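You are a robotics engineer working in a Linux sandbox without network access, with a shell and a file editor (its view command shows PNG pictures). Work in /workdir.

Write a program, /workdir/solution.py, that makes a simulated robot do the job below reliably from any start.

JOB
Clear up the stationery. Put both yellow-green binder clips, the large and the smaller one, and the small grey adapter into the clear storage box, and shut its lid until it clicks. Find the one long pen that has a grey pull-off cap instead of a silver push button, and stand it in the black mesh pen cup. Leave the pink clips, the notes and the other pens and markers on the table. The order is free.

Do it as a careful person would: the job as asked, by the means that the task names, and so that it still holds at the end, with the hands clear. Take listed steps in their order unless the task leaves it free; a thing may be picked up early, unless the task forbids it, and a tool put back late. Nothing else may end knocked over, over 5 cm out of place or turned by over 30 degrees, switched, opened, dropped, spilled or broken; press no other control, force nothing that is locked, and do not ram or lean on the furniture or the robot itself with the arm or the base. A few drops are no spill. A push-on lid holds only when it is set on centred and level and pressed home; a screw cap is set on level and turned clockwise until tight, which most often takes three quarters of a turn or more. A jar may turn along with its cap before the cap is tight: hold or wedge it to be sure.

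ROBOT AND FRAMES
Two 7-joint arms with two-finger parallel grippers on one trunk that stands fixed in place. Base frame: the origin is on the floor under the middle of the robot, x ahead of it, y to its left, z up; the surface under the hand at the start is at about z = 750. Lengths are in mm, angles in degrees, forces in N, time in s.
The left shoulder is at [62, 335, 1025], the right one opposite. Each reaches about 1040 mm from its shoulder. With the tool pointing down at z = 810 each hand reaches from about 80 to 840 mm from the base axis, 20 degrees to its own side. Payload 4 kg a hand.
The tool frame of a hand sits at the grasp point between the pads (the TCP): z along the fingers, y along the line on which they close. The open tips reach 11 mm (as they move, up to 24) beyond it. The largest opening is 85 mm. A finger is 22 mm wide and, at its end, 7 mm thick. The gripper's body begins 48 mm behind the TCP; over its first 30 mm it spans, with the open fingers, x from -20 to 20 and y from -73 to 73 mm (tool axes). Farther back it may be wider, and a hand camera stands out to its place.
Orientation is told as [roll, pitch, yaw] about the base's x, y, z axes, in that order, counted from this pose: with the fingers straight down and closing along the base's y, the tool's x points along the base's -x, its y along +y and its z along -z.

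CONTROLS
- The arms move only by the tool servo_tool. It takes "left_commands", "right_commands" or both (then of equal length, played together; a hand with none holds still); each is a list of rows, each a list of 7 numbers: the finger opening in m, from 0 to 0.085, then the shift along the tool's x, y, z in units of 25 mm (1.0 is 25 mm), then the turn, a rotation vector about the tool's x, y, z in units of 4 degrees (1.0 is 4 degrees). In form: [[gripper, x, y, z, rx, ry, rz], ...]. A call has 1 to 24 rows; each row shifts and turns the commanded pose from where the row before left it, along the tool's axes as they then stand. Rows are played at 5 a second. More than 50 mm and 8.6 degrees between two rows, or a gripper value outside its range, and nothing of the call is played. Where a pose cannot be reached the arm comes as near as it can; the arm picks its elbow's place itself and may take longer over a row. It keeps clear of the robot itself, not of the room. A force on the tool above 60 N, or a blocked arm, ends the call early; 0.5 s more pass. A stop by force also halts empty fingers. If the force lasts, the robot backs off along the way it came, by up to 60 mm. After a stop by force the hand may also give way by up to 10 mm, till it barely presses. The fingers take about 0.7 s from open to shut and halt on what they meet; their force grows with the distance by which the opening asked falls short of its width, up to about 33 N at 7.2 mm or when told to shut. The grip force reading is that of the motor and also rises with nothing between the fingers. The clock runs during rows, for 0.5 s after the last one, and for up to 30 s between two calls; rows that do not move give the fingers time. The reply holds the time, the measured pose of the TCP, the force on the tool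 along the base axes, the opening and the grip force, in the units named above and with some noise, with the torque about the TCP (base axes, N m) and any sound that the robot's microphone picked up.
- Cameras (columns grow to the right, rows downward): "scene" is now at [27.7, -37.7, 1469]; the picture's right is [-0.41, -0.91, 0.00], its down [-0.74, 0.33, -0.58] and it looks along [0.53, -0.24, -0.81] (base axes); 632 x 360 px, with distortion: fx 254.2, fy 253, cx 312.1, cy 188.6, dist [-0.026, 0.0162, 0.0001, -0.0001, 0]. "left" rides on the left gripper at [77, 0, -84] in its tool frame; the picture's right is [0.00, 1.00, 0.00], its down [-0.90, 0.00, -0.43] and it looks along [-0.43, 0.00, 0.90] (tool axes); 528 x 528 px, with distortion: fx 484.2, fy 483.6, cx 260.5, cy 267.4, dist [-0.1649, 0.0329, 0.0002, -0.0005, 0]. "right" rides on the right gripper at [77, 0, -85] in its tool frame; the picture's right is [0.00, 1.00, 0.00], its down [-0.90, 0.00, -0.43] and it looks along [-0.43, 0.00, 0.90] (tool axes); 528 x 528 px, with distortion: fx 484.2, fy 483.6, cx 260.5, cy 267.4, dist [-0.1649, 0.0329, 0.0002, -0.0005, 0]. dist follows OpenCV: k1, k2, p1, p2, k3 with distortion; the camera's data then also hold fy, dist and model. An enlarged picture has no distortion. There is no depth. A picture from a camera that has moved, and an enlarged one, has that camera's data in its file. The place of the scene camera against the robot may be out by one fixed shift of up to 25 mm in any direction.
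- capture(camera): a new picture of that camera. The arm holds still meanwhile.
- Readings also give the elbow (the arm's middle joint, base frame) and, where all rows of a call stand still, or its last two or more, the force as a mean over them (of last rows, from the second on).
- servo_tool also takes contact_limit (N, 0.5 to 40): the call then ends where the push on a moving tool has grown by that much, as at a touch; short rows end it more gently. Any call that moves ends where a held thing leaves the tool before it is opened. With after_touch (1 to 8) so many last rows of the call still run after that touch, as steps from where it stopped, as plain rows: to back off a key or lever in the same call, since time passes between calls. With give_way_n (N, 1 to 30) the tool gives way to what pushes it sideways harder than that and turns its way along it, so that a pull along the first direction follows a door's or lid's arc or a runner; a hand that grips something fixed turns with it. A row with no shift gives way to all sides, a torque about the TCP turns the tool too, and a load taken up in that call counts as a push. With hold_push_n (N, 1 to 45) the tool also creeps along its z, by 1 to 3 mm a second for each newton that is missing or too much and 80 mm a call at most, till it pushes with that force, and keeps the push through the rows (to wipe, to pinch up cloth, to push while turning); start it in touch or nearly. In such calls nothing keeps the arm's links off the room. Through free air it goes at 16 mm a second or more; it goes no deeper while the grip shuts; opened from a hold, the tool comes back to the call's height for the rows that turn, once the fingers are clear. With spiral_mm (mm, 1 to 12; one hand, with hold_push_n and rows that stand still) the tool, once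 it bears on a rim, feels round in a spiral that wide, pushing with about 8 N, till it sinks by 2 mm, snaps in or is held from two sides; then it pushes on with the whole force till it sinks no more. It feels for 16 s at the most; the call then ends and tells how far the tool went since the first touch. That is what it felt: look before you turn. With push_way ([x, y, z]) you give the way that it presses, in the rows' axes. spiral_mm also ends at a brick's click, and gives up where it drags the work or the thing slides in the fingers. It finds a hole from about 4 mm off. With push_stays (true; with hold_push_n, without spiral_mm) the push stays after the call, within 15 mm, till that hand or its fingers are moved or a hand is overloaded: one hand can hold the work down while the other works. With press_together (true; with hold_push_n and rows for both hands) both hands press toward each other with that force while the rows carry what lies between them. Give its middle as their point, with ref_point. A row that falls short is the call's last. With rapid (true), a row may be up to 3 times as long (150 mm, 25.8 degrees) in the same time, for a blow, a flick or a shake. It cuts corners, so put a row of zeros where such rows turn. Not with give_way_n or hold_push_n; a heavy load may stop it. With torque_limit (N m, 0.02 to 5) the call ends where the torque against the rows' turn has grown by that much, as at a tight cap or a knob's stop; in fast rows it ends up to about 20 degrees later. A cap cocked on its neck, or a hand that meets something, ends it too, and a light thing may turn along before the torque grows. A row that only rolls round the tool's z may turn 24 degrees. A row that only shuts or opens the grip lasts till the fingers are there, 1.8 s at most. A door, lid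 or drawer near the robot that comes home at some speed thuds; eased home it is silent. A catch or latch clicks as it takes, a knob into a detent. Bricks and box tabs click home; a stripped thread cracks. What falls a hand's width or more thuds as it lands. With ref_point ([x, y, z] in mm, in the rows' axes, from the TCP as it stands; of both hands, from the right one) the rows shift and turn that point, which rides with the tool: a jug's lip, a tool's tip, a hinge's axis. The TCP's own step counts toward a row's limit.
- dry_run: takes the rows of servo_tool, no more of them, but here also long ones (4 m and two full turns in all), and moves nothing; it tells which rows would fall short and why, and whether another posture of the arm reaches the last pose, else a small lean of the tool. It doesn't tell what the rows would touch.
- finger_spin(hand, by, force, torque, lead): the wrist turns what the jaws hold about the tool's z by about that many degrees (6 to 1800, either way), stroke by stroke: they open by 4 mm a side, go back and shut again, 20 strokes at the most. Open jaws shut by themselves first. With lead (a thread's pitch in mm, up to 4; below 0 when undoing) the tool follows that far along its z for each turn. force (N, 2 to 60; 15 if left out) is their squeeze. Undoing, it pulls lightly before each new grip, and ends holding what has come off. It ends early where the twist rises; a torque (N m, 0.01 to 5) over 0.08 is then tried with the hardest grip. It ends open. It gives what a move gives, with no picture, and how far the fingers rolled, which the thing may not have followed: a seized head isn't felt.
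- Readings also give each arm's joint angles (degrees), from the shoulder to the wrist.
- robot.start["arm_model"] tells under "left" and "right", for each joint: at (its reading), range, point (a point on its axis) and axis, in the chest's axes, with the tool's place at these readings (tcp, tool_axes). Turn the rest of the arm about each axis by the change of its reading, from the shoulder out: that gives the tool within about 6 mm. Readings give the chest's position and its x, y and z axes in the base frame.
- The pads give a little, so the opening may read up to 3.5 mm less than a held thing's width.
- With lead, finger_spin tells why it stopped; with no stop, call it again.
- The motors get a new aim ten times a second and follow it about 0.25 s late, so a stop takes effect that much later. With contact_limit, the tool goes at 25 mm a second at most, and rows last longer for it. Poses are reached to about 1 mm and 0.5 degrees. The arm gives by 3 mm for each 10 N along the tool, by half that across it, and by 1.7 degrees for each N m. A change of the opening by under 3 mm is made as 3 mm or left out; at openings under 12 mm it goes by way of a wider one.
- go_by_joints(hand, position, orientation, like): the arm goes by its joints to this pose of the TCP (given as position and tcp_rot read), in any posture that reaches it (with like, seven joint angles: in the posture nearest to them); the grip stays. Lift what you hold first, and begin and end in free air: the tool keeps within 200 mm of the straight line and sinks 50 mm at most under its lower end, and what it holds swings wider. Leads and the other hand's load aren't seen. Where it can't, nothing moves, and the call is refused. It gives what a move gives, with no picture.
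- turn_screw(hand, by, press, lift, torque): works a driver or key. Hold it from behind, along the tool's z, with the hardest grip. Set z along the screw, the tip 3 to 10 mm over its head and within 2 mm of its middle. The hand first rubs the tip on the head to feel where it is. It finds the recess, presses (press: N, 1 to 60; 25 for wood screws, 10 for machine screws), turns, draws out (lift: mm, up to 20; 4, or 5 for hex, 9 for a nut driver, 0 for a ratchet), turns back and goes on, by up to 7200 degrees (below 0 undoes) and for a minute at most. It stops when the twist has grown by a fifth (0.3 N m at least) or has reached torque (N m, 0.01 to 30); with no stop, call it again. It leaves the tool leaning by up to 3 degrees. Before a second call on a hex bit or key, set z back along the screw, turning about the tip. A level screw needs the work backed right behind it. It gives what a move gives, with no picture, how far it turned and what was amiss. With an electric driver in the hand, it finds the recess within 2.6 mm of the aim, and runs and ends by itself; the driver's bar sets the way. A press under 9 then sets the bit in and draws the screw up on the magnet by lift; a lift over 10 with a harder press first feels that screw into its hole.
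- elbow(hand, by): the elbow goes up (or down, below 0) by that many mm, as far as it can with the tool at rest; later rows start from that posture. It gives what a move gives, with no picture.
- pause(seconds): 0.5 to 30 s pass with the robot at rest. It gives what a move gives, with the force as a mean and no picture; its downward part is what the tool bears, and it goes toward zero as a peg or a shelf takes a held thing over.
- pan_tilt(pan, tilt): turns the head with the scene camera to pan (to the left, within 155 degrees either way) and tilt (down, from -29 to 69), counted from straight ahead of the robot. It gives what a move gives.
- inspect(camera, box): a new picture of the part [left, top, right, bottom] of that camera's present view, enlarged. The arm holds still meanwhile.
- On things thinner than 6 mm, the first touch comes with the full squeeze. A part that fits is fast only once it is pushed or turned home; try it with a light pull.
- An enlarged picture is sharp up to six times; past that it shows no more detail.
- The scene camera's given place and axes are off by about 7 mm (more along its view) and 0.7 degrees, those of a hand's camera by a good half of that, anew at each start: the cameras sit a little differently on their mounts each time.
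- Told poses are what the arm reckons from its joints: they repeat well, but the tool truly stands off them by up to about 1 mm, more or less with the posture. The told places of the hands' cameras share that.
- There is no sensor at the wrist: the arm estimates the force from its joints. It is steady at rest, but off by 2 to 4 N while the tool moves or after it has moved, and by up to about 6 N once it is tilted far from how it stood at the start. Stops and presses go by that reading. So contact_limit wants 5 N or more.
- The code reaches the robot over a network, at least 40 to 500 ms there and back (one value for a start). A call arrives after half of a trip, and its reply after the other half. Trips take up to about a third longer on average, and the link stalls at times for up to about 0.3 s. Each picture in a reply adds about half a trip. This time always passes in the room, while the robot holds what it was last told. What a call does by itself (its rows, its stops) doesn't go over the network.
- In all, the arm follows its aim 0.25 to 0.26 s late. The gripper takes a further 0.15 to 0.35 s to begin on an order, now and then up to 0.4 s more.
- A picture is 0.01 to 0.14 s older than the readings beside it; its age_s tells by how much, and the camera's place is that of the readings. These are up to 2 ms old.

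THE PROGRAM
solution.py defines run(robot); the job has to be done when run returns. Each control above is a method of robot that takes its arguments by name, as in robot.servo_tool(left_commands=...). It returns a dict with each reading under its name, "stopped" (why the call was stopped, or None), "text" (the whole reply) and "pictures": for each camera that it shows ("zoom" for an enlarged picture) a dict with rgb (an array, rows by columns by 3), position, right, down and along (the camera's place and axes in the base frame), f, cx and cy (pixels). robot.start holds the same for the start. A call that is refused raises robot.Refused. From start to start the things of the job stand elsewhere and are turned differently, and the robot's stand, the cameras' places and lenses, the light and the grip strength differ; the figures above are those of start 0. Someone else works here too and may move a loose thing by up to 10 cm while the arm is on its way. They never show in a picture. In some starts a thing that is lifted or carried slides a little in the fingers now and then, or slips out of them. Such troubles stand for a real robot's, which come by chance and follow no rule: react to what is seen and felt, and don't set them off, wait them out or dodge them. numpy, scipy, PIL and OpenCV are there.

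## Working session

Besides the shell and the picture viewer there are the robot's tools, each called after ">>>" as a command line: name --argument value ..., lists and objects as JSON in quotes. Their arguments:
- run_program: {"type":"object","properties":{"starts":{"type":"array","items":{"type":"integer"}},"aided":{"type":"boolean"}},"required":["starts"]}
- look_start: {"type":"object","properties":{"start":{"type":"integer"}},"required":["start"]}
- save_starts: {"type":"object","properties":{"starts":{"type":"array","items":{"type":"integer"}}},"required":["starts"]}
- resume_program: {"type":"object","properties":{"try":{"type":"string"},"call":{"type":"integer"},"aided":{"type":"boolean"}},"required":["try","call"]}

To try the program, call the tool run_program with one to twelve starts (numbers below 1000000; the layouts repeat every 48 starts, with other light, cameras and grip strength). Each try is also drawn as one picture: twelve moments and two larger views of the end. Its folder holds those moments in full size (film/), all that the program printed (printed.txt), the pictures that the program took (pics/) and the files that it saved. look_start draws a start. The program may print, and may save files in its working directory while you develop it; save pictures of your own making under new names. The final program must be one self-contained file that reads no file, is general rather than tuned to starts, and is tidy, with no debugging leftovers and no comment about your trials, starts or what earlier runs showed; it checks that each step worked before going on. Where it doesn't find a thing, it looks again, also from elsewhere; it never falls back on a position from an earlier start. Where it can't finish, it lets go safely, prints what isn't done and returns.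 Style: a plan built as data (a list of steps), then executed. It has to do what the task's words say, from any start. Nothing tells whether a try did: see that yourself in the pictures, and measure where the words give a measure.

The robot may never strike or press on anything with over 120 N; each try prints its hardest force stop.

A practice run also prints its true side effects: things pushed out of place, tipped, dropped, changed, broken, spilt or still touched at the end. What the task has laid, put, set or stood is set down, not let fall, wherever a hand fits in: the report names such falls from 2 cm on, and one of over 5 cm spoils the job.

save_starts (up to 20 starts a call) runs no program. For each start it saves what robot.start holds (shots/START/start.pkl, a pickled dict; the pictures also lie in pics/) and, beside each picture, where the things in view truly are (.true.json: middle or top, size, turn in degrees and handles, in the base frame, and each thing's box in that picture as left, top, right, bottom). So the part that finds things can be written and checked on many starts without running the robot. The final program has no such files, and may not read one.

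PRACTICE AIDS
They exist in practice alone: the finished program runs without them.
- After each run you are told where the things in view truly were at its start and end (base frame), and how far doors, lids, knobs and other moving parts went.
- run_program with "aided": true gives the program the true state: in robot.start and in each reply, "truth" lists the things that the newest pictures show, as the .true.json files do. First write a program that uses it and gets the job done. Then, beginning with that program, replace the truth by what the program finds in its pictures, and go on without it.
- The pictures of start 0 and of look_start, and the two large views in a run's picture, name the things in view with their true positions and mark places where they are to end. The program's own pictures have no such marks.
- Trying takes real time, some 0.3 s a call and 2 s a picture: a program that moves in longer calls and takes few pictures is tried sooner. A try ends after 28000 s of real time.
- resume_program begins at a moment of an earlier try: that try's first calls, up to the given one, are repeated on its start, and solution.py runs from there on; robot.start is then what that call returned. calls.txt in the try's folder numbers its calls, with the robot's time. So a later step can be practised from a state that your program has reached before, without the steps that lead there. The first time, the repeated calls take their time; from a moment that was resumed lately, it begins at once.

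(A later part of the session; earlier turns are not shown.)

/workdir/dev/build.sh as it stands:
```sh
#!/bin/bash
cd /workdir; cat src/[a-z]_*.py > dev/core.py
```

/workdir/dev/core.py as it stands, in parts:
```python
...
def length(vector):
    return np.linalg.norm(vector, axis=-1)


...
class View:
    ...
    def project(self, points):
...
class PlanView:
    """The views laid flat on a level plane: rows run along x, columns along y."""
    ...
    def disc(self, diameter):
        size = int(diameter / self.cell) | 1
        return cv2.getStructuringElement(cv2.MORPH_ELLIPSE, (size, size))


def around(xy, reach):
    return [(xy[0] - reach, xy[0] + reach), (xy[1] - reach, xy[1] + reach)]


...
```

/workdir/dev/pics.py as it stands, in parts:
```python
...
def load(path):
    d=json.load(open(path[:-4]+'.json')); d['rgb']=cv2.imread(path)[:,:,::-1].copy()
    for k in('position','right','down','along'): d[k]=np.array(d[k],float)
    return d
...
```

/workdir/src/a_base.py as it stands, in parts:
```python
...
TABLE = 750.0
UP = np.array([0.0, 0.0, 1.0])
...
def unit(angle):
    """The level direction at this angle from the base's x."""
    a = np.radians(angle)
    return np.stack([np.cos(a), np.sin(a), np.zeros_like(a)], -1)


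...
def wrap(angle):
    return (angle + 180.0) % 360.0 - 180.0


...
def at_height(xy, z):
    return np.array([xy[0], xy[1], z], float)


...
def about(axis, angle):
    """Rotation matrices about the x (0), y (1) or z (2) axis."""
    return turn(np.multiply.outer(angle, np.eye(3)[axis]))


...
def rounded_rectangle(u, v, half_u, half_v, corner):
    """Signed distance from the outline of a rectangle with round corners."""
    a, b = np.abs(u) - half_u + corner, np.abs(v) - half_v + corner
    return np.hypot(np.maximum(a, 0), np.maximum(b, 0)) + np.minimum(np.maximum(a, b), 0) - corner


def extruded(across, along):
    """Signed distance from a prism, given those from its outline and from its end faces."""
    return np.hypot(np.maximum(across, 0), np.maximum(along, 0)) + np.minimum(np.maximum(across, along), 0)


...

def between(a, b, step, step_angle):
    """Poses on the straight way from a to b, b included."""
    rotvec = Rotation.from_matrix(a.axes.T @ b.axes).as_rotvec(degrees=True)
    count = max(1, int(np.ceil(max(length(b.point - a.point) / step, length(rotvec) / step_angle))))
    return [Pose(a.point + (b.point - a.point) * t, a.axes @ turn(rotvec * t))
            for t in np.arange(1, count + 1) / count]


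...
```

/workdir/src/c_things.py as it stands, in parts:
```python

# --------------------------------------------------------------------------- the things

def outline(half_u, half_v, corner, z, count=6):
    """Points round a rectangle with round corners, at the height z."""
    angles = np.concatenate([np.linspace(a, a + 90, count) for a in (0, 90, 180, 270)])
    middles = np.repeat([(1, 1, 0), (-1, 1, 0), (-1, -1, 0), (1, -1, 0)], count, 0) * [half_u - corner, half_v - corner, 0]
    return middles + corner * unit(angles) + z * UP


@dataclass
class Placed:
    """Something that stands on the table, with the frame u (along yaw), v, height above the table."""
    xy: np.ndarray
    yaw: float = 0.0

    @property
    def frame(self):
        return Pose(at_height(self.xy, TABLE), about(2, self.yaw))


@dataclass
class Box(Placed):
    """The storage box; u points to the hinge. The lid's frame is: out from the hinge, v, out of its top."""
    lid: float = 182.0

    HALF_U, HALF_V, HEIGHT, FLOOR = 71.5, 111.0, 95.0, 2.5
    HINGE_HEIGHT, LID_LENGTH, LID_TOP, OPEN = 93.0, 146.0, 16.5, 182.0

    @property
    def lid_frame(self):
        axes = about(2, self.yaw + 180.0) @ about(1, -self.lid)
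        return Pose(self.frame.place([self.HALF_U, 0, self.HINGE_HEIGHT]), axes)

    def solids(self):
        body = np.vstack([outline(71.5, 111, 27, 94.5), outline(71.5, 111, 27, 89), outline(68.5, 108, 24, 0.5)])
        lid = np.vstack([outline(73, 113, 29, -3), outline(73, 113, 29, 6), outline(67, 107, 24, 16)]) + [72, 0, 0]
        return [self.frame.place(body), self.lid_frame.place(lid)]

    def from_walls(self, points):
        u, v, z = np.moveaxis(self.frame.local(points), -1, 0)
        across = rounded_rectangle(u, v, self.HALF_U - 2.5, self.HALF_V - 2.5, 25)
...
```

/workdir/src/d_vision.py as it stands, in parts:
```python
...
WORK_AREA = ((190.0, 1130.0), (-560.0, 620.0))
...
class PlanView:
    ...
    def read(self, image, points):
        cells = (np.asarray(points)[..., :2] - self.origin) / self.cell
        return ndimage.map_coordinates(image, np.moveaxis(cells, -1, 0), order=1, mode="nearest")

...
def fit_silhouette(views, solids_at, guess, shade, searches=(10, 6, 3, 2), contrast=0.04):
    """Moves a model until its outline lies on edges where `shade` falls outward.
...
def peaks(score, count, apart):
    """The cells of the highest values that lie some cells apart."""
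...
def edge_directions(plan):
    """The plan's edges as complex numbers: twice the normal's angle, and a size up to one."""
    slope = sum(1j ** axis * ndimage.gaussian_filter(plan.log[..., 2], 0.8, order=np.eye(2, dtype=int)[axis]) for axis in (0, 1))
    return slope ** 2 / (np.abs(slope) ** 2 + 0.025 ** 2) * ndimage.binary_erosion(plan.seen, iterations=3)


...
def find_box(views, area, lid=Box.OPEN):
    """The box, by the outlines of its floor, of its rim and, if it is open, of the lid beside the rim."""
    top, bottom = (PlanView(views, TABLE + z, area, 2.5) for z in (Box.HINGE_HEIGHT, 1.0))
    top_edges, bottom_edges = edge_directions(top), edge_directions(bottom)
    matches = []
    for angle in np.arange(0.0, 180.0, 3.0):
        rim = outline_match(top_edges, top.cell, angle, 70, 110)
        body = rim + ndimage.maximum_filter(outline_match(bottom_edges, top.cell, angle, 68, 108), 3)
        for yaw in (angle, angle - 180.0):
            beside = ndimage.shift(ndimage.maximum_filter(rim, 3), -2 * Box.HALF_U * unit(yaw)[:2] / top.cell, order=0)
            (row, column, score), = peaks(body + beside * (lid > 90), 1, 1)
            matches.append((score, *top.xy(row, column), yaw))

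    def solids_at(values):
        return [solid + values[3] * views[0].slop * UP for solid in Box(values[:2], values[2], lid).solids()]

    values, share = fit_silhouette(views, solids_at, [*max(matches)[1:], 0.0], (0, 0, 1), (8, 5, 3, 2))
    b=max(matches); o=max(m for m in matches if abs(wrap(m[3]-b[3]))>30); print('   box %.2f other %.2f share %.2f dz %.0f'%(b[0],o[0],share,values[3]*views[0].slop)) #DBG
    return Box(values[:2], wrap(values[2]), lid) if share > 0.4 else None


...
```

View /workdir/viz/t5.png

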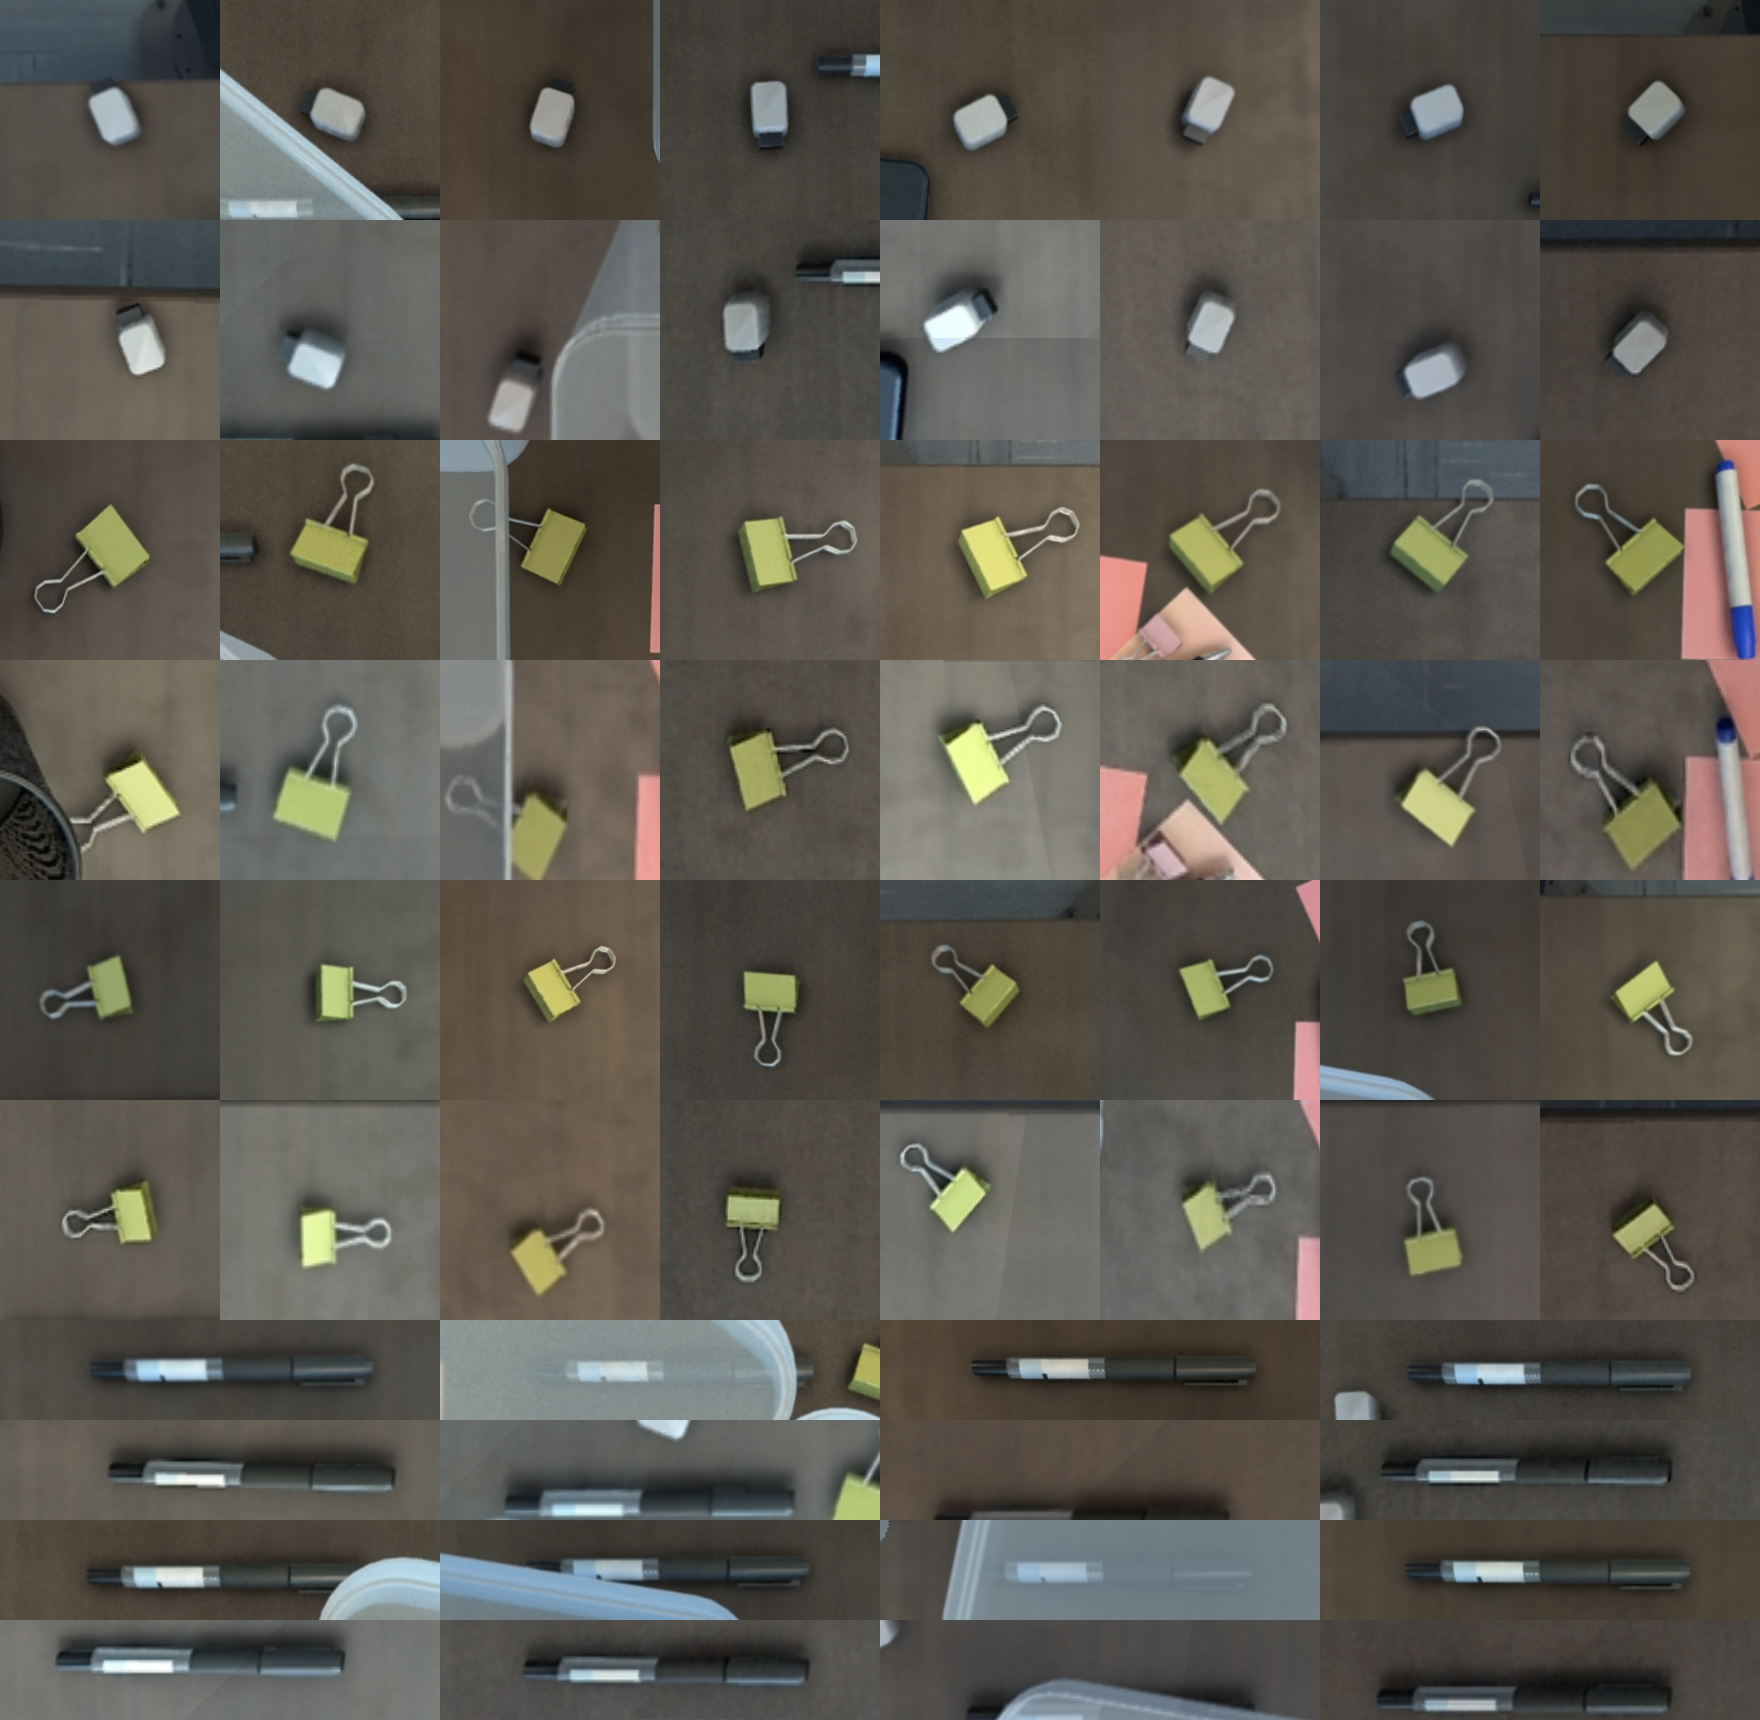

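```bash
cd /workdir/dev; cat > t6.py <<'E'
from t4 import *
D=pickle.load(open('data.pkl','rb'))
np.set_printoptions(precision=2,suppress=True,linewidth=220)
def bestview(Hs,c):
    c=np.array(c,float); return min(Hs[2:],key=lambda v:length(v.project(c)-264))
# clip colour
for s,(T,Z,Hs) in D.items():
    out=[]
    for V in (Z,None):
        c=T['large binder clip']['centre']
        p=PlanView(V or [bestview(Hs,c)],756,around(c,80),1.0)
        R,G,B=np.moveaxis(p.log,-1,0); g=G-B-2*np.maximum(R-G,0)
        k=g>np.median(g)+0.3
        a=T['adapter']['centre']; q=PlanView(V or [bestview(Hs,a)],761,around(a,30),1.0)
        gr=cv2.erode(q.log.mean(-1),q.disc(11)); r,cc=np.unravel_index(gr.argmax(),gr.shape); ad=q.log[r,cc]
        out+=['tab',np.array([np.median(R-G),np.median(G-B)]),'clip',np.array([np.median((R-G)[k]),np.median((G-B)[k])]),'ad',np.array([ad[0]-ad[1],ad[1]-ad[2],ad.mean()-np.median(q.log.mean(-1))])]
    print(s,*out)
E
python t6.py
```

```text
1 tab [0.06 0.13] clip [-0.03  0.39] ad [-0.03  0.02  0.78] tab [0.07 0.1 ] clip [-0.05  0.5 ] ad [-0.08 -0.03  0.85]
3 tab [-0.02  0.03] clip [-0.08  0.48] ad [-0.09 -0.04  0.78] tab [0.1  0.15] clip [0.   0.59] ad [-0.1  -0.02  0.93]
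9 tab [0.09 0.05] clip [0.01 0.49] ad [-0.05  0.    0.52] tab [0.12 0.1 ] clip [0.02 0.55] ad [-0.    0.02  0.93]
12 tab [0.04 0.1 ] clip [-0.02  0.51] ad [-0.08 -0.02  0.78] tab [0.05 0.1 ] clip [-0.04  0.5 ] ad [-0.07 -0.04  0.9 ]
14 tab [0.01 0.07] clip [-0.06  0.47] ad [-0.06  0.    0.78] tab [0.1  0.15] clip [0.01 0.55] ad [-0.03  0.02  0.9 ]
15 tab [0.04 0.07] clip [-0.04  0.49] ad [-0.04 -0.01  0.68] tab [0.1  0.13] clip [-0.    0.54] ad [-0.02  0.    0.75]
16 tab [0.05 0.06] clip [-0.02  0.39] ad [-0.06 -0.06  0.87] tab [0.03 0.06] clip [-0.05  0.48] ad [-0.07 -0.05  0.91]
22 tab [0.05 0.06] clip [-0.01  0.52] ad [-0.02 -0.01  0.77] tab [0.07 0.14] clip [-0.03  0.6 ] ad [-0.04  0.05  0.88]
```

```bash
cd /workdir; python - <<'E'
s=open('src/a_base.py').read()
old=s[s.index("@dataclass\nclass Pose"):s.index("def between")]
new='''def grid(*choices):
    """Every combination of the choices, as one array for each of them."""
    return [part.ravel().astype(float) for part in np.meshgrid(*choices, indexing="ij")]


@dataclass
class Pose:
    """A point with its axes, or a whole batch of them."""
    point: np.ndarray
    axes: np.ndarray

    def __getitem__(self, index):
        return Pose(self.point[index], self.axes[index])

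    def moved(self, shift):
        return Pose(self.point + shift, self.axes)

    def backed(self, distance):
        return self.moved(-distance * self.axes[..., 2])

    def raised_to(self, z):
        return self.moved(np.maximum(z - self.point[..., 2:], 0) * UP)

    def place(self, local):
        local = np.asarray(local, float)
        if local.ndim == 1:
            return self.axes @ local + self.point
        return local @ np.swapaxes(self.axes, -1, -2) + self.point[..., None, :]

    def local(self, points):
        return (np.asarray(points, float) - self.point) @ self.axes


'''
open('src/a_base.py','w').write(s.replace(old,new))

open('src/c_things.py','w').write('''
# --------------------------------------------------------------------------- the things

def outline(half_u, half_v, corner, z, count=6):
    """Points round a rectangle with round corners, at the height z."""
    angles = np.concatenate([np.linspace(a, a + 90, count) for a in (0, 90, 180, 270)])
    middles = np.repeat([(1, 1, 0), (-1, 1, 0), (-1, -1, 0), (1, -1, 0)], count, 0) * [half_u - corner, half_v - corner, 0]
    return middles + corner * unit(angles) + z * UP


@dataclass
class Placed:
    """Something that stands on the table, with the frame u (along yaw), v, height above the table."""
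    xy: np.ndarray
    yaw: float = 0.0

    @property
    def frame(self):
        return Pose(at_height(self.xy, TABLE), about(2, self.yaw))


@dataclass
class Box(Placed):
    """The storage box; u points to the hinge. The lid's frame is: out from the hinge, v, out of its top."""
    lid: float = 182.0

    HALF_U, HALF_V, HEIGHT, FLOOR = 71.5, 111.0, 95.0, 2.5
    HINGE_HEIGHT, LID_TOP, OPEN, AJAR = 93.0, 16.5, 182.0, 25.0

    @property
    def lid_frame(self):
        axes = about(2, self.yaw + 180.0) @ about(1, -self.lid)
        return Pose(self.frame.place([self.HALF_U, 0, self.HINGE_HEIGHT]), axes)

    def solids(self):
        body = np.vstack([outline(71.5, 111, 27, 94.5), outline(71.5, 111, 27, 89), outline(68.5, 108, 24, 0.5)])
        lid = np.vstack([outline(73, 113, 29, -3), outline(73, 113, 29, 6), outline(67, 107, 24, 16)]) + [72, 0, 0]
        return [self.frame.place(body), self.lid_frame.place(lid)]

    def from_walls(self, points):
        u, v, z = np.moveaxis(self.frame.local(points), -1, 0)
        across = rounded_rectangle(u, v, self.HALF_U - 2.5, self.HALF_V - 2.5, 25)
        return extruded(np.abs(across) - 2.5, z - self.HEIGHT)

    def from_lid(self, points, closing=False):
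        """Distance from the lid or, with `closing`, from all that it sweeps on its way to shut."""
        r, v, h = np.moveaxis(self.lid_frame.local(points), -1, 0)
        if closing:
            ahead = np.clip(wrap(np.degrees(np.arctan2(-h, r)) - self.lid / 2) + self.lid / 2, 0, self.lid)
            c, s, _ = np.moveaxis(unit(ahead), -1, 0)
            r, h = r * c - h * s, h * c + r * s
        skirt = extruded(rounded_rectangle(r - 73, v, 74, 113, 29), np.abs(h - 1.5) - 5)
        return np.minimum(skirt, extruded(rounded_rectangle(r - 72, v, 69, 109, 25), np.abs(h - 10) - 6.5))

    def distance(self, points):
        return np.minimum(self.from_walls(points), self.from_lid(points))

    def holds(self, xy):
        u, v, _ = self.frame.local(at_height(xy, TABLE))
        return rounded_rectangle(u, v, self.HALF_U, self.HALF_V, 27) < 0


@dataclass
class Cup(Placed):
    RADIUS, HEIGHT, FLOOR = 45.0, 97.0, 3.0

    def solids(self):
        rings = [outline(r, r, r, z, 10) for r, z in ((self.RADIUS, self.HEIGHT - 2), (self.RADIUS - 2, 2))]
        return [self.frame.place(np.vstack(rings))]

    def distance(self, points):
        return extruded(np.abs(length(points[..., :2] - self.xy) - self.RADIUS + 2) - 2, points[..., 2] - TABLE - self.HEIGHT)


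@dataclass(frozen=True, eq=False)
class Shape:
    """A loose thing as it lies: balls (u, v, height, radius) that cover it, and the ways to take it.

    A grip is: its place along u, the fingers' line of closing counted from u, the width, and a cost.
    """
    height: float
    balls: np.ndarray
    grips: tuple
    corners: np.ndarray = None


def clip_shape(depth, width, height, handles):
    corners = [(u * depth / 2, v * width / 2, z) for u, top in ((-1, height), (1, 4)) for v in (-1, 1) for z in (0, top)]
    balls = [(u, v, z + 2 * np.sign(1 - z), 2) for u, v, z in corners] + [(handles * t - 6, 0, 5, 5) for t in (0.6, 1.0)]
    return Shape(height - 2, np.array(balls), ((-2, 90, width, 0),), np.array(corners))


LARGE_CLIP, SMALL_CLIP = clip_shape(21, 32, 11, 47), clip_shape(17, 25, 8.5, 38)
ADAPTER = Shape(12, np.array([(u, v, 6, 6) for u in (-6, 6, 14) for v in (-3, 3)]), ((0, 90, 18, 0), (4, 0, 31, 25)))
PEN = Shape(11, np.array([(u, 0, 6, 6) for u in np.linspace(-64, 64, 9)]), ((50, 90, 12, 0), (-46, 90, 10, 25)))


@dataclass
class Thing(Placed):
    """A clip (u points to its handles), the adapter (to its plug) or the pen (to its cap)."""
    shape: Shape = None
    score: float = 0.0
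''')

s=open('src/d_vision.py').read()
s+='''

def rectangle_of(plan, patch):
    """The middle, length, width and direction of the smallest rectangle round a patch of cells."""
    middle, sides, angle = cv2.minAreaRect(np.argwhere(patch).astype(np.float32))
    return plan.xy(*middle), *(np.sort(sides)[::-1] + 0.6) * plan.cell, angle + 90.0 * (sides[1] > sides[0])


def patches(plan, shade, core, ring, least, count):
    """Patches whose `shade` stands out from a ring round them, each with that contrast."""
    inner = cv2.erode(shade, plan.disc(core))
    outer, hole = np.float32(plan.disc(ring)), plan.disc(0.75 * ring)
    outer -= np.pad(hole, (len(outer) - len(hole)) // 2)
    contrast = (inner - cv2.filter2D(shade, -1, outer / outer.sum())) * plan.seen
    taken = np.zeros(shade.shape, bool)
    for row, column, height in peaks(contrast, count, int(10 / plan.cell)):
        if height > least and not taken[row, column]:
            above = cv2.morphologyEx(np.uint8(shade > inner[row, column] - 0.4 * height), cv2.MORPH_OPEN, plan.disc(0.5 * core))
            labels = cv2.connectedComponents(above)[1]
            patch = labels == labels[row, column]
            if patch.sum() * plan.cell ** 2 < 1600:
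                taken |= patch
                yield patch, height


def mean_over(plan, image, thing, along, across):
    """The image's median over a rectangle that is given in the thing's frame."""
    u, v = grid(np.linspace(*along, 9), np.linspace(*across, 5))
    return np.median(plan.read(image, thing.frame.place(np.stack([u, v, 0 * u], -1))))


def find_clips(views, area, cell):
    """The yellow-green clips, each as the wedge whose outline covers its patch of colour best."""
    plan = PlanView(views, TABLE + 6, area, cell)
    green = cv2.GaussianBlur(plan.log @ np.float32([-1, 2, -1]), (0, 0), 0.7 / cell)
    light, eye, clips = plan.log.mean(-1), views[0].position, []
    wires = cv2.dilate(cv2.morphologyEx(light, cv2.MORPH_TOPHAT, plan.disc(7)), plan.disc(5))
    for patch, contrast in patches(plan, np.maximum(green, np.median(green)), 9, 64, 0.1, 6):
        cells = plan.points[patch][:, :2]
        if len(cells) * cell ** 2 < 150 or np.median((plan.log[..., 1] - plan.log[..., 2])[patch]) < 0.1:
            continue
        fits = []
        for shape, yaw in product((LARGE_CLIP, SMALL_CLIP), np.arange(0.0, 360.0, 3.0)):
            corners = Placed(cells.mean(0), yaw).frame.place(shape.corners)
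            flat = eye + (corners - eye) * (TABLE + 6 - eye[2]) / (corners[:, 2:] - eye[2])
            hull = cv2.convexHull(np.float32(flat[:, :2] - cells.mean(0)))[:, 0]
            moments = cv2.moments(hull)
            middle = np.array([moments["m10"], moments["m01"]]) / moments["m00"]
            normals = (np.roll(hull, -1, 0) - hull) @ [[0, -1], [1, 0]]
            inside = ((cells - cells.mean(0) + middle) @ normals.T < (normals * hull).sum(1)).all(1).sum() * cell ** 2
            clip = Thing(cells.mean(0) - middle, yaw, shape, inside / (moments["m00"] + len(cells) * cell ** 2 - inside))
            tip = shape.balls[-1, 0]
            fits.append((clip.score + 0.15 * min(mean_over(plan, wires, clip, (0.4 * tip, tip), (-5, 5)) / 0.2, 1), clip))
        clip = max(fits, key=lambda fit: fit[0])[1]
        clip.dbg=(round(float(contrast),2),round(float(clip.score),2),len(cells)*cell**2) #DBG
        clips.append(replace(clip, score=clip.score * min(contrast / 0.2, 1)))
        clips[-1].dbg=clip.dbg #DBG
    return [clip for clip in clips if clip.score > 0.4]


def likeness(*misfits):
    """One for a perfect match, falling with each misfit, which counts in units of its tolerance."""
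    return float(np.exp(-0.5 * np.sum(np.square(misfits))))


def find_adapters(views, area, cell):
    """Light grey blocks of the adapter's size, with a dark plug at one end."""
    plan = PlanView(views, TABLE + 11, area, cell)
    light, adapters = plan.log.mean(-1), []
    for patch, contrast in patches(plan, light, 12, 46, 0.1, 25):
        xy, long, wide, yaw = rectangle_of(plan, patch)
        red, green, blue = np.median(plan.log[patch], 0)
        ends = [Thing(xy, yaw + flip, ADAPTER) for flip in (0, 180)]
        plugs = [mean_over(plan, light, end, (long / 2 + 2, long / 2 + 6), (-4, 4)) for end in ends]
        beside = np.median([mean_over(plan, light, end, (-8, 8), (v, v + 5)) for end in ends for v in (16, 24)])
        fill = patch.sum() * cell ** 2 / (long * wide)
        score = likeness((long - 23.5) / 3.5, (wide - 18) / 3, min(fill - 0.82, 0) / 0.1, min(contrast - 0.45, 0) / 0.3,
                         (red - green + 0.04) / 0.08, (green - blue) / 0.1, max(min(plugs) - beside + 0.03, 0) / 0.12)
        adapters.append(replace(ends[int(np.argmin(plugs))], score=score))
        adapters[-1].dbg=np.round([long,wide,fill,contrast,red-green,green-blue,min(plugs)-beside],2) #DBG
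    return [adapter for adapter in adapters if adapter.score > 0.02]


def find_pens(views, area, cell):
    """Pens with a white label between a short black end and a long dark grip and cap, and no silver at either end."""
    plan = PlanView(views, TABLE + 8, area, cell)
    light, pens = plan.log.mean(-1), []
    slope = np.abs(edge_directions(plan))
    for patch, contrast in patches(plan, light, 4, 30, 0.12, 80):
        xy, long, wide, yaw = rectangle_of(plan, patch)
        if not (24 < long < 58 and wide < 15):
            continue
        for flip in (0, 180):
            pen = Thing(xy + 29 * unit(yaw + flip)[:2], yaw + flip, PEN)
            label = mean_over(plan, light, pen, (-40, -18), (-1.5, 1.5))
            dark = [label - mean_over(plan, light, pen, span, (-2.5, 2.5)) for span in ((-69, -58), (0, 28), (32, 58), (60, 68))]
            table = np.median([mean_over(plan, light, pen, (-60, 60), (v, v + 4)) for v in (-20, 16)])
            grip = table - mean_over(plan, light, pen, (0, 28), (-3, 3))
            pen.dbg=np.round([long,wide,contrast,*dark,grip],2) #DBG
            pen.score = likeness((long - 37) / 7, min(min(dark) / max(dark) - 0.7, 0) / 0.15, min(grip - 0.1, 0) / 0.1,
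                                 min(contrast - 0.4, 0) / 0.3)
            pens.append(pen)
    return [pen for pen in pens if pen.score > 0.02]
'''
s=s.replace('''    values, share = fit_silhouette(views, solids_at, [*max(matches)[1:], 0.0], (0, 0, 1), (8, 5, 3, 2))
''','''    fits = [fit_silhouette(views, solids_at, [*max(matches)[1:], dz], (0, 0, 1), (8, 5, 3, 2))
            for dz in ((-16, 0, 16) if views[0].slop else (0,))]
    values, share = max(fits, key=lambda fit: fit[1])
''')
open('src/d_vision.py','w').write(s)
E
dev/build.sh; cd dev; cat > t7.py <<'E'
from t4 import *
import sys
D=pickle.load(open('data.pkl','rb'))
np.set_printoptions(precision=2,suppress=True,linewidth=220)
def bestview(Hs,c):
    c=np.array(c,float); return min(Hs[2:],key=lambda v:length(v.project(c)-264))
def truth(T,n):
    t=T[n]; c=np.array(t['centre'][:2]); 
    if n=='capped pen': return c+[0,5.5],90
    return c,t['yaw']
F={'clip':(find_clips,['large binder clip','medium binder clip']),'adapter':(find_adapters,['adapter']),'pen':(find_pens,['capped pen'])}[sys.argv[1]]
def show(tag,T,found,names):
    for f in sorted(found,key=lambda f:-f.score)[:4]:
        n=min(names,key=lambda n:length(truth(T,n)[0]-f.xy)); c,y=truth(T,n)
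        ok=length(c-f.xy)<40
        print(' ',tag,n[:5] if ok else 'FALSE',np.round(f.xy-c if ok else f.xy,1),round(float(wrap(f.yaw-y))) if ok else '','h',f.shape.height,'s%.2f'%f.score,f.dbg)
for s,(T,Z,Hs) in D.items():
    t=time.time(); r=F[0](Z,WORK_AREA,1.0); print(s,'%.1f'%(time.time()-t)); show('scene',T,r,F[1])
    for n in F[1]:
        c=T[n]['centre']; show('hand ',T,[f for f in F[0]([bestview(Hs,c)],around(c,150),0.5) if len(F[1])==1 or length(f.xy-c[:2])<40],F[1])
E
python t7.py clip; python t7.py adapter; python t7.py pen
```

```text
1 0.9
  scene mediu [ 2.  10.6] 0 h 6.5 s0.89 (0.47, 0.89, 567.0)
  scene large [11.8 15.7] 2 h 9 s0.86 (0.35, 0.86, 887.0)
  hand  large [-2.   0.7] -1 h 9 s0.95 (0.51, 0.95, 820.25)
  hand  mediu [-1.7 -0.4] 3 h 6.5 s0.90 (0.45, 0.9, 515.0)
3 0.8
  scene large [16.4 -9.2] -1 h 9 s0.91 (0.5, 0.91, 877.0)
  scene mediu [13.3 -6.1] -4 h 6.5 s0.91 (0.4, 0.91, 526.0)
  hand  large [-0.9 -0.4] 2 h 9 s0.93 (0.53, 0.93, 796.75)
  hand  mediu [0.9 2.7] -1 h 6.5 s0.94 (0.44, 0.94, 505.5)
9 0.8
  scene mediu [25.  -6.2] -2 h 6.5 s0.92 (0.48, 0.92, 541.0)
  scene large [32.5 -7.3] 7 h 9 s0.85 (0.46, 0.85, 828.0)
  hand  large [-2.4  1.3] 1 h 9 s0.90 (0.47, 0.9, 761.5)
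  hand  mediu [-0.9  1.4] -2 h 6.5 s0.95 (0.51, 0.95, 492.5)
12 0.8
  scene large [-0.6 -6.5] 1 h 9 s0.92 (0.48, 0.92, 808.0)
  scene mediu [ 0.3 -8.8] 1 h 6.5 s0.86 (0.37, 0.86, 559.0)
  hand  large [ 0.9 -0.7] 1 h 9 s0.93 (0.48, 0.93, 788.5)
  hand  mediu [ 0.7 -0.2] 1 h 6.5 s0.95 (0.51, 0.95, 517.0)
14 1.0
  scene large [-4.9 -7.3] -2 h 9 s0.91 (0.47, 0.91, 811.0)
  scene mediu [ -6.2 -16.1] -4 h 6.5 s0.90 (0.5, 0.9, 515.0)
  hand  large [2.3 1.5] 1 h 9 s0.89 (0.49, 0.89, 829.25)
  hand  mediu [ 1.9 -0.9] 2 h 6.5 s0.92 (0.53, 0.92, 509.5)
15 0.8
  scene large [4.1 1.5] -4 h 9 s0.93 (0.48, 0.93, 851.0)
  scene mediu [ 2.2 -1.8] 0 h 6.5 s0.92 (0.38, 0.92, 559.0)
  hand  large [ 0.2 -2.2] 2 h 9 s0.92 (0.51, 0.92, 796.5)
  hand  mediu [-1.1 -2.8] 0 h 6.5 s0.94 (0.5, 0.94, 474.75)
16 0.8
  scene mediu [20.6  1. ] 0 h 6.5 s0.92 (0.54, 0.92, 513.0)
  scene large [17.9  3.2] 1 h 9 s0.90 (0.39, 0.9, 849.0)
  hand  large [ 0.6 -0.3] 1 h 9 s0.90 (0.5, 0.9, 797.0)
  hand  mediu [-0.3  0.4] 0 h 6.5 s0.94 (0.55, 0.94, 496.25)
22 0.9
  scene large [26.  -4.2] 0 h 9 s0.91 (0.51, 0.91, 968.0)
  scene mediu [ 9.6 -3.5] 2 h 6.5 s0.82 (0.39, 0.82, 591.0)
  hand  large [ 2.3 -3.3] -3 h 9 s0.91 (0.56, 0.91, 765.75)
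  hand  mediu [ 0.7 -3.4] -1 h 6.5 s0.94 (0.48, 0.94, 503.75)
1 0.9
  scene adapt [ 9.1 15.9] 179 h 12 s0.93 [24.15 18.76  0.88  0.8  -0.04  0.02 -0.32]
  hand  adapt [2.5 1.5] -179 h 12 s0.66 [25.84 18.63  0.91  0.9  -0.08 -0.04 -0.37]
3 0.8
  scene adapt [17.7 -7.6] -179 h 12 s0.61 [24.83 18.27  0.91  0.89 -0.1  -0.04 -0.  ]
  hand  adapt [1.4 3.3] 180 h 12 s0.69 [25.18 19.95  0.89  0.9  -0.02  0.02 -0.3 ]
9 0.8
  scene FALSE [ 690.9 -311.4]  h 12 s0.72 [24.63 18.62  0.89  0.77  0.01  0.02 -0.12]
  hand  adapt [3.2 0.8] -179 h 12 s0.45 [27.02 18.8   0.9   0.98  0.01  0.04 -0.49]
12 0.8
  scene adapt [ -1.5 -13.5] -3 h 12 s0.85 [23.6  19.6   0.9   0.85 -0.05 -0.   -0.22]
  hand  adapt [-1.8 -0.5] -179 h 12 s0.73 [25.47 17.67  0.94  0.93 -0.08 -0.03 -0.32]
14 0.9
  scene adapt [ -1.7 -18.6] 180 h 12 s0.57 [26.99 17.59  0.89  1.01 -0.07 -0.   -0.22]
  hand  adapt [ 5.6 -4.7] 180 h 12 s0.60 [24.45 20.87  0.92  0.97 -0.04  0.02 -0.47]
  hand  FALSE [ 477.5 -276.8]  h 12 s0.06 [21.8  12.3   0.85  0.42 -0.14 -0.04 -0.42]
15 0.8
  scene adapt [-1.7  0.6] 0 h 12 s0.96 [24.26 17.66  0.91  0.75 -0.04 -0.01 -0.21]
  hand  adapt [-3.1  0.2] 0 h 12 s0.85 [25.23 17.81  0.93  0.8  -0.02  0.   -0.07]
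16 0.8
  scene adapt [22.1  1.2] 180 h 12 s0.64 [26.04 18.43  0.9   0.97 -0.06 -0.05 -0.22]
  hand  adapt [-0.   3.7] 180 h 12 s0.57 [24.44 20.45  0.91  0.99 -0.07 -0.05 -0.4 ]
22 0.9
  scene adapt [ 8. -5.] -180 h 12 s0.91 [24.64 17.57  0.95  0.86 -0.02  0.   -0.15]
  hand  adapt [-0.7  2.8] -180 h 12 s0.71 [23.63 20.1   0.97  0.96 -0.03  0.04 -0.35]
1 0.9
  scene cappe [4.4 9. ] -2 h 11 s0.40 [37.65  6.69  0.94  1.21  0.99  0.88  0.78 -0.03]
  scene FALSE [ 472.5 -278.5]  h 11 s0.36 [37.65  6.69  0.94  1.02  0.9   0.86  0.89 -0.04]
  scene FALSE [1060.7 -453.8]  h 11 s0.19 [35.07 11.98  0.46  0.54  0.28  0.27  0.28 -0.02]
  scene FALSE [1042.4 -508.9]  h 11 s0.07 [35.07 11.98  0.46  0.28  0.64  0.59  0.79  0.19]
  hand  FALSE [ 470.8 -287.5]  h 11 s0.96 [35.3   9.8   1.09  1.13  1.19  1.01  1.    0.09]
  hand  cappe [0.8 0. ] 0 h 11 s0.39 [35.3   9.8   1.09  1.48  1.11  0.93  0.95 -0.03]
  hand  FALSE [ 470.5 -286.8]  h 11 s0.21 [48.8  11.3   0.24  1.13  1.21  1.01  1.    0.11]
  hand  FALSE [ 469.9 -149.8]  h 11 s0.15 [39.88  6.42  0.27  0.28  0.2   0.16  0.26 -0.07]
3 0.9
  scene cappe [ 18.  -11.5] 0 h 11 s0.25 [48.6   6.6   0.74  0.95  1.05  0.9   0.83  0.13]
  scene FALSE [ 538. -249.]  h 11 s0.05 [48.6   6.6   0.74  1.06  0.78  0.75  0.72 -0.08]
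  hand  cappe [1.2 0.2] 0 h 11 s0.16 [34.8   8.8   0.36  0.42  0.39  0.32  0.69  0.  ]
9 0.9
  scene cappe [ 28.5 -17.5] 0 h 11 s0.78 [36.6   5.6   0.95  1.08  1.13  0.97  0.89  0.03]
  scene FALSE [1109.7 -479.1]  h 11 s0.33 [30.19 11.29  0.5   0.41  0.38  0.37  0.35 -0.01]
  scene FALSE [ 498.5 -305. ]  h 11 s0.29 [36.6   5.6   0.95  1.16  0.95  0.89  0.93 -0.06]
  hand  cappe [0. 1.] 0 h 11 s0.78 [35.3   9.3   1.06  1.55  1.17  1.09  1.17  0.03]
  hand  FALSE [ 470.  -286.5]  h 11 s0.68 [35.3   9.3   1.06  1.16  1.11  0.94  0.92  0.02]
12 1.0
  scene cappe [  1.5 -14. ] 0 h 11 s1.00 [37.6   5.6   1.05  1.39  1.19  1.18  1.16  0.1 ]
  scene FALSE [ 421.5 -301.5]  h 11 s0.90 [37.6   5.6   1.05  1.21  1.11  1.11  0.98  0.05]
  scene FALSE [1012.1 -462.1]  h 11 s0.37 [30.61 10.21  0.52  0.33  0.36  0.35  0.34 -0.01]
  scene FALSE [1091.4 -470.6]  h 11 s0.36 [34.71 13.08  0.71 -0.07 -0.02 -0.04 -0.06 -0.04]
  hand  FALSE [ 422.8 -288.2]  h 11 s0.91 [35.8   9.8   1.11  1.12  1.21  1.05  1.    0.06]
  hand  cappe [ 2.8 -0.8] 0 h 11 s0.37 [35.8   9.8   1.11  1.5   1.11  0.92  0.99 -0.03]
  hand  FALSE [ 422.5 -151. ]  h 11 s0.24 [39.41  6.71  0.32  0.27  0.19  0.16  0.26 -0.05]
14 0.9
  scene cappe [ -3. -17.] 0 h 11 s1.00 [37.6   6.6   0.88  0.8   1.    1.01  1.01  0.12]
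  scene FALSE [ 467.  -304.5]  h 11 s0.23 [37.6   6.6   0.88  1.01  0.73  0.72  0.74 -0.07]
  hand  FALSE [ 474.2 -288.8]  h 11 s0.93 [36.8   9.8   1.11  1.16  1.2   1.04  1.04  0.06]
15 0.9
  scene cappe [ 1.5 -5.5] 0 h 11 s0.85 [40.6   5.6   0.91  1.02  1.12  1.14  1.12  0.07]
  scene FALSE [1055.2 -452.5]  h 11 s0.40 [31.47 10.94  0.5   0.4   0.36  0.36  0.34 -0.01]
  scene FALSE [ 471.5 -293. ]  h 11 s0.21 [40.6   5.6   0.91  1.15  0.94  0.92  0.93 -0.07]
  scene FALSE [1046.4 -509.8]  h 11 s0.04 [31.47 10.94  0.5   0.38  0.36  0.33  0.43 -0.14]
  hand  FALSE [ 470.5 -189.2]  h 11 s0.52 [31.8   6.3   0.17 -1.05 -0.09 -0.11 -0.14  0.06]
  hand  FALSE [ 469.6 -151.8]  h 11 s0.14 [39.95  6.12  0.26  0.3   0.19  0.16  0.19 -0.04]
16 0.8
  scene FALSE [1043.2 -453.9]  h 11 s0.44 [33.58 11.51  0.51  0.41  0.36  0.36  0.36 -0.02]
  scene FALSE [1029.1 -510.2]  h 11 s0.26 [33.58 11.51  0.51  0.37  0.58  0.78  0.6   0.07]
  hand  cappe [1.8 0. ] 0 h 11 s0.61 [34.3   8.8   0.33  0.32  0.41  0.38  0.4   0.01]
  hand  FALSE [ 421.8 -287.5]  h 11 s0.02 [34.3   8.8   0.33  0.4   0.31  0.84  0.79 -0.07]
22 0.8
  scene cappe [ 16.5 -16. ] 0 h 11 s0.59 [37.6   5.6   0.98  0.99  1.07  0.94  0.85 -0.  ]
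  scene FALSE [390.5  48.2]  h 11 s0.21 [26.8  13.2   0.85  0.66  0.68  0.66  0.61 -0.  ]
  scene FALSE [ 486.5 -303.5]  h 11 s0.18 [37.6   5.6   0.98  1.11  0.91  0.88  0.92 -0.08]
  scene FALSE [1102.9 -473. ]  h 11 s0.14 [28.05 11.29  0.55  0.59  0.36  0.36  0.34 -0.02]
  hand  FALSE [ 471.8 -289.5]  h 11 s0.90 [35.3   9.8   1.11  1.14  1.2   1.02  1.02  0.06]
  hand  cappe [ 1.8 -2. ] 0 h 11 s0.38 [35.3   9.8   1.11  1.53  1.11  0.95  0.98 -0.03]
  hand  FALSE [ 471.6 -151.3]  h 11 s0.25 [39.92  6.28  0.28  0.3   0.26  0.24  0.32 -0.06]
```

```bash
cd /workdir; python - <<'E'
s=open('src/d_vision.py').read()
s=s[:s.index("def find_pens")]+'''def find_pens(views, area, cell):
    """Pens with a white label between a short black end and a long dark grip and cap, and no silver at either end."""
    plan = PlanView(views, TABLE + 7, area, cell)
    light, pens = plan.log.mean(-1), []
    layers = (light, 2 * (plan.log[..., 0] - plan.log[..., 2]))
    for patch, contrast in patches(plan, light, 4, 30, 0.2, 80):
        xy, long, wide, yaw = rectangle_of(plan, patch)
        for flip in (0, 180) if 24 < long < 58 and wide < 15 else ():
            pen = Thing(xy + 29 * unit(yaw + flip)[:2], yaw + flip, PEN)
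            label, dark, distinct = mean_over(plan, light, pen, (-40, -18), (-1.5, 1.5)), [], []
            for span in ((-68, -58), (0, 28), (34, 50), (54, 66)):
                lanes = np.array([[mean_over(plan, layer, pen, span, (v - 0.5, v + 0.5)) for layer in layers]
                                  for v in (-16, 16, *range(-6, 7, 2))])
                distinct.append(min(length(lanes[2:] - table).max() for table in lanes[:2]))
                dark.append(label - np.median(lanes[4:7, 0]))
            pen.dbg=np.round([long,wide,contrast,*dark,*distinct],2) #DBG
            pen.score = likeness((long - 37) / 8, min(min(dark) - 0.7, 0) / 0.3, *(np.minimum(distinct, 0.2) - 0.2) / 0.09)
            pens.append(pen)
    return [pen for pen in pens if pen.score > 0.02]
'''
s=s.replace("(long - 23.5) / 3.5, (wide - 18) / 3,","(long - 24.5) / 3.5, (wide - 18.5) / 3,")
open('src/d_vision.py','w').write(s)
E
dev/build.sh; cd dev; python t7.py pen
```

```text
1 0.8
  scene cappe [ 5.4 11. ] -3 h 11 s0.85 [41.6   6.23  0.99  1.47  0.92  0.68  0.89  1.08  0.7   0.62  0.6 ]
  scene FALSE [1046.2 -510.7]  h 11 s0.07 [35.04 12.    0.46  0.31  0.43  0.82  0.51  0.03  0.41  0.51  0.49]
  scene FALSE [ 472.8 -276.5]  h 11 s0.04 [41.6   6.23  0.99  0.95  1.16  0.87  0.88  0.67  0.52  0.03  0.05]
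  hand  cappe [ 0.2 -0.2] 0 h 11 s0.99 [35.8   9.8   1.09  1.55  1.12  0.95  1.03  1.09  0.73  0.84  0.77]
  hand  FALSE [ 470.2 -287.8]  h 11 s0.04 [35.8   9.8   1.09  1.13  1.2   1.01  1.01  0.81  0.11  0.05  0.05]
3 0.7
  scene cappe [ 19. -12.] 0 h 11 s0.29 [49.6   6.6   0.77  0.86  1.    0.83  0.8   0.82  0.65  0.71  0.7 ]
  scene FALSE [ 539.  -249.5]  h 11 s0.04 [49.6   6.6   0.77  1.02  0.79  0.78  0.72  0.62  0.57  0.07  0.07]
  hand  cappe [1. 0.] 0 h 11 s0.03 [34.3   9.3   0.36  0.42  0.39  0.33  0.15  0.15  0.09  0.15  0.1 ]
9 0.8
  scene cappe [ 29. -18.] 0 h 11 s0.95 [39.6   6.6   0.85  1.1   1.14  1.    0.91  0.9   0.72  0.68  0.72]
  scene FALSE [1097.6 -536.4]  h 11 s0.10 [30.39 11.42  0.49  0.37  0.7   0.46  0.86  0.05  0.41  0.61  0.53]
  scene FALSE [ 499.  -305.5]  h 11 s0.02 [39.6   6.6   0.85  1.17  0.96  0.88  0.9   0.69  0.12  0.03  0.04]
  hand  cappe [-0.5  0.8] 0 h 11 s0.99 [35.8   9.3   1.06  1.41  1.13  0.98  1.    1.38  0.9   0.82  0.95]
12 0.8
  scene cappe [  2.5 -15. ] 0 h 11 s1.00 [37.6   5.6   0.95  1.19  1.14  1.11  1.08  0.98  0.62  0.68  0.64]
  scene FALSE [ 422.5 -302.5]  h 11 s0.19 [37.6   5.6   0.95  1.17  1.13  1.18  0.97  0.57  0.13  0.41  0.05]
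  scene FALSE [1000.3 -520.2]  h 11 s0.13 [31.64 10.06  0.52  0.36  0.54  0.78  0.76  0.06  0.46  0.24  0.45]
  scene FALSE [662.5 195. ]  h 11 s0.12 [27.6   8.6   0.4   0.75  1.17  0.49  0.27  1.12  0.85  0.17  0.12]
  hand  cappe [ 2.2 -1.2] 0 h 11 s0.99 [35.8   9.8   1.11  1.43  1.09  0.87  0.88  1.03  0.77  0.97  0.89]
  hand  FALSE [ 422.2 -288.8]  h 11 s0.10 [35.8   9.8   1.11  1.1   1.2   1.06  1.01  0.83  0.09  0.14  0.05]
  hand  FALSE [ 271.2 -391.5]  h 11 s0.04 [45.3   2.8   0.24  0.05  0.02  0.02  0.02  0.59  0.69  0.69  0.69]
  hand  FALSE [ 271.2 -333.5]  h 11 s0.04 [45.3   2.8   0.24  0.02  0.05  0.03  0.02  0.69  0.62  0.58  0.61]
14 0.8
  scene cappe [ -2.5 -15.5] 0 h 11 s0.49 [46.6   5.6   0.83  0.87  1.02  1.05  1.05  1.14  0.59  0.87  0.81]
  scene FALSE [1045.5 -526.6]  h 11 s0.04 [38.06 12.76  0.38  0.19  0.27  0.77  0.79  0.03  0.44  0.66  0.59]
  hand  cappe [ 3.8 -1.5] 0 h 11 s0.41 [36.3   9.8   1.1   1.59  1.08  0.86  0.3   1.12  0.72  0.81  1.21]
  hand  FALSE [ 473.8 -289. ]  h 11 s0.05 [36.3   9.8   1.1   1.11  1.2   1.03  1.03  0.74  0.12  0.05  0.06]
15 0.7
  scene cappe [ 2.9 -4.5] -2 h 11 s1.00 [36.65  5.63  0.94  1.31  0.95  0.85  0.9   0.98  0.6   0.65  0.68]
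  scene FALSE [1046.9 -510.6]  h 11 s0.09 [33.69 10.8   0.5   0.37  0.35  0.39  0.73  0.04  0.4   0.47  0.42]
  hand  FALSE [ 483.9 -396. ]  h 11 s0.05 [40.11 13.63  0.25  1.08  0.44  1.11  1.11  1.23  0.34  0.9   0.  ]
16 0.8
  scene FALSE [682.  206.5]  h 11 s0.10 [28.6   7.6   0.36  0.8   0.93  0.37  0.25  1.2   0.72  0.21  0.1 ]
  scene FALSE [1033.5 -510.2]  h 11 s0.06 [30.36 11.94  0.51  0.38  0.34  0.52  0.82  0.03  0.38  0.46  0.47]
  scene FALSE [740.  206.5]  h 11 s0.03 [28.6   7.6   0.36  1.29  0.13  0.15  0.2   1.27  0.24  0.07  0.14]
  hand  FALSE [ 271.2 -390.8]  h 11 s0.04 [46.8   2.8   0.29  0.09  0.02  0.02  0.02  0.65  0.69  0.69  0.69]
  hand  cappe [ 1.2 -0.2] 0 h 11 s0.03 [34.8   8.8   0.33  0.33  0.4   0.37  0.36  0.08  0.1   0.11  0.11]
  hand  FALSE [ 271.2 -332.8]  h 11 s0.03 [46.8   2.8   0.29  0.02  0.07  0.08 -0.01  0.69  0.65  0.6   0.58]
22 0.8
  scene cappe [ 16.5 -16.5] 0 h 11 s0.98 [38.6   5.6   0.98  1.15  1.16  1.12  1.06  1.13  0.65  0.83  0.87]
  scene FALSE [1090.6 -530.2]  h 11 s0.07 [28.17 11.11  0.55  0.34  0.78  0.75  0.43  0.05  0.38  0.52  0.69]
  scene FALSE [ 486.5 -304. ]  h 11 s0.07 [38.6   5.6   0.98  1.18  0.94  0.89  0.9   0.6   0.1   0.08  0.06]
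  hand  cappe [ 1.2 -2. ] 0 h 11 s0.98 [35.3   9.8   1.11  1.5   1.08  0.89  0.82  1.32  0.86  0.95  0.9 ]
  hand  FALSE [ 471.2 -289.5]  h 11 s0.03 [35.3   9.8   1.11  1.11  1.21  1.03  1.02  0.89  0.09  0.05  0.06]
```

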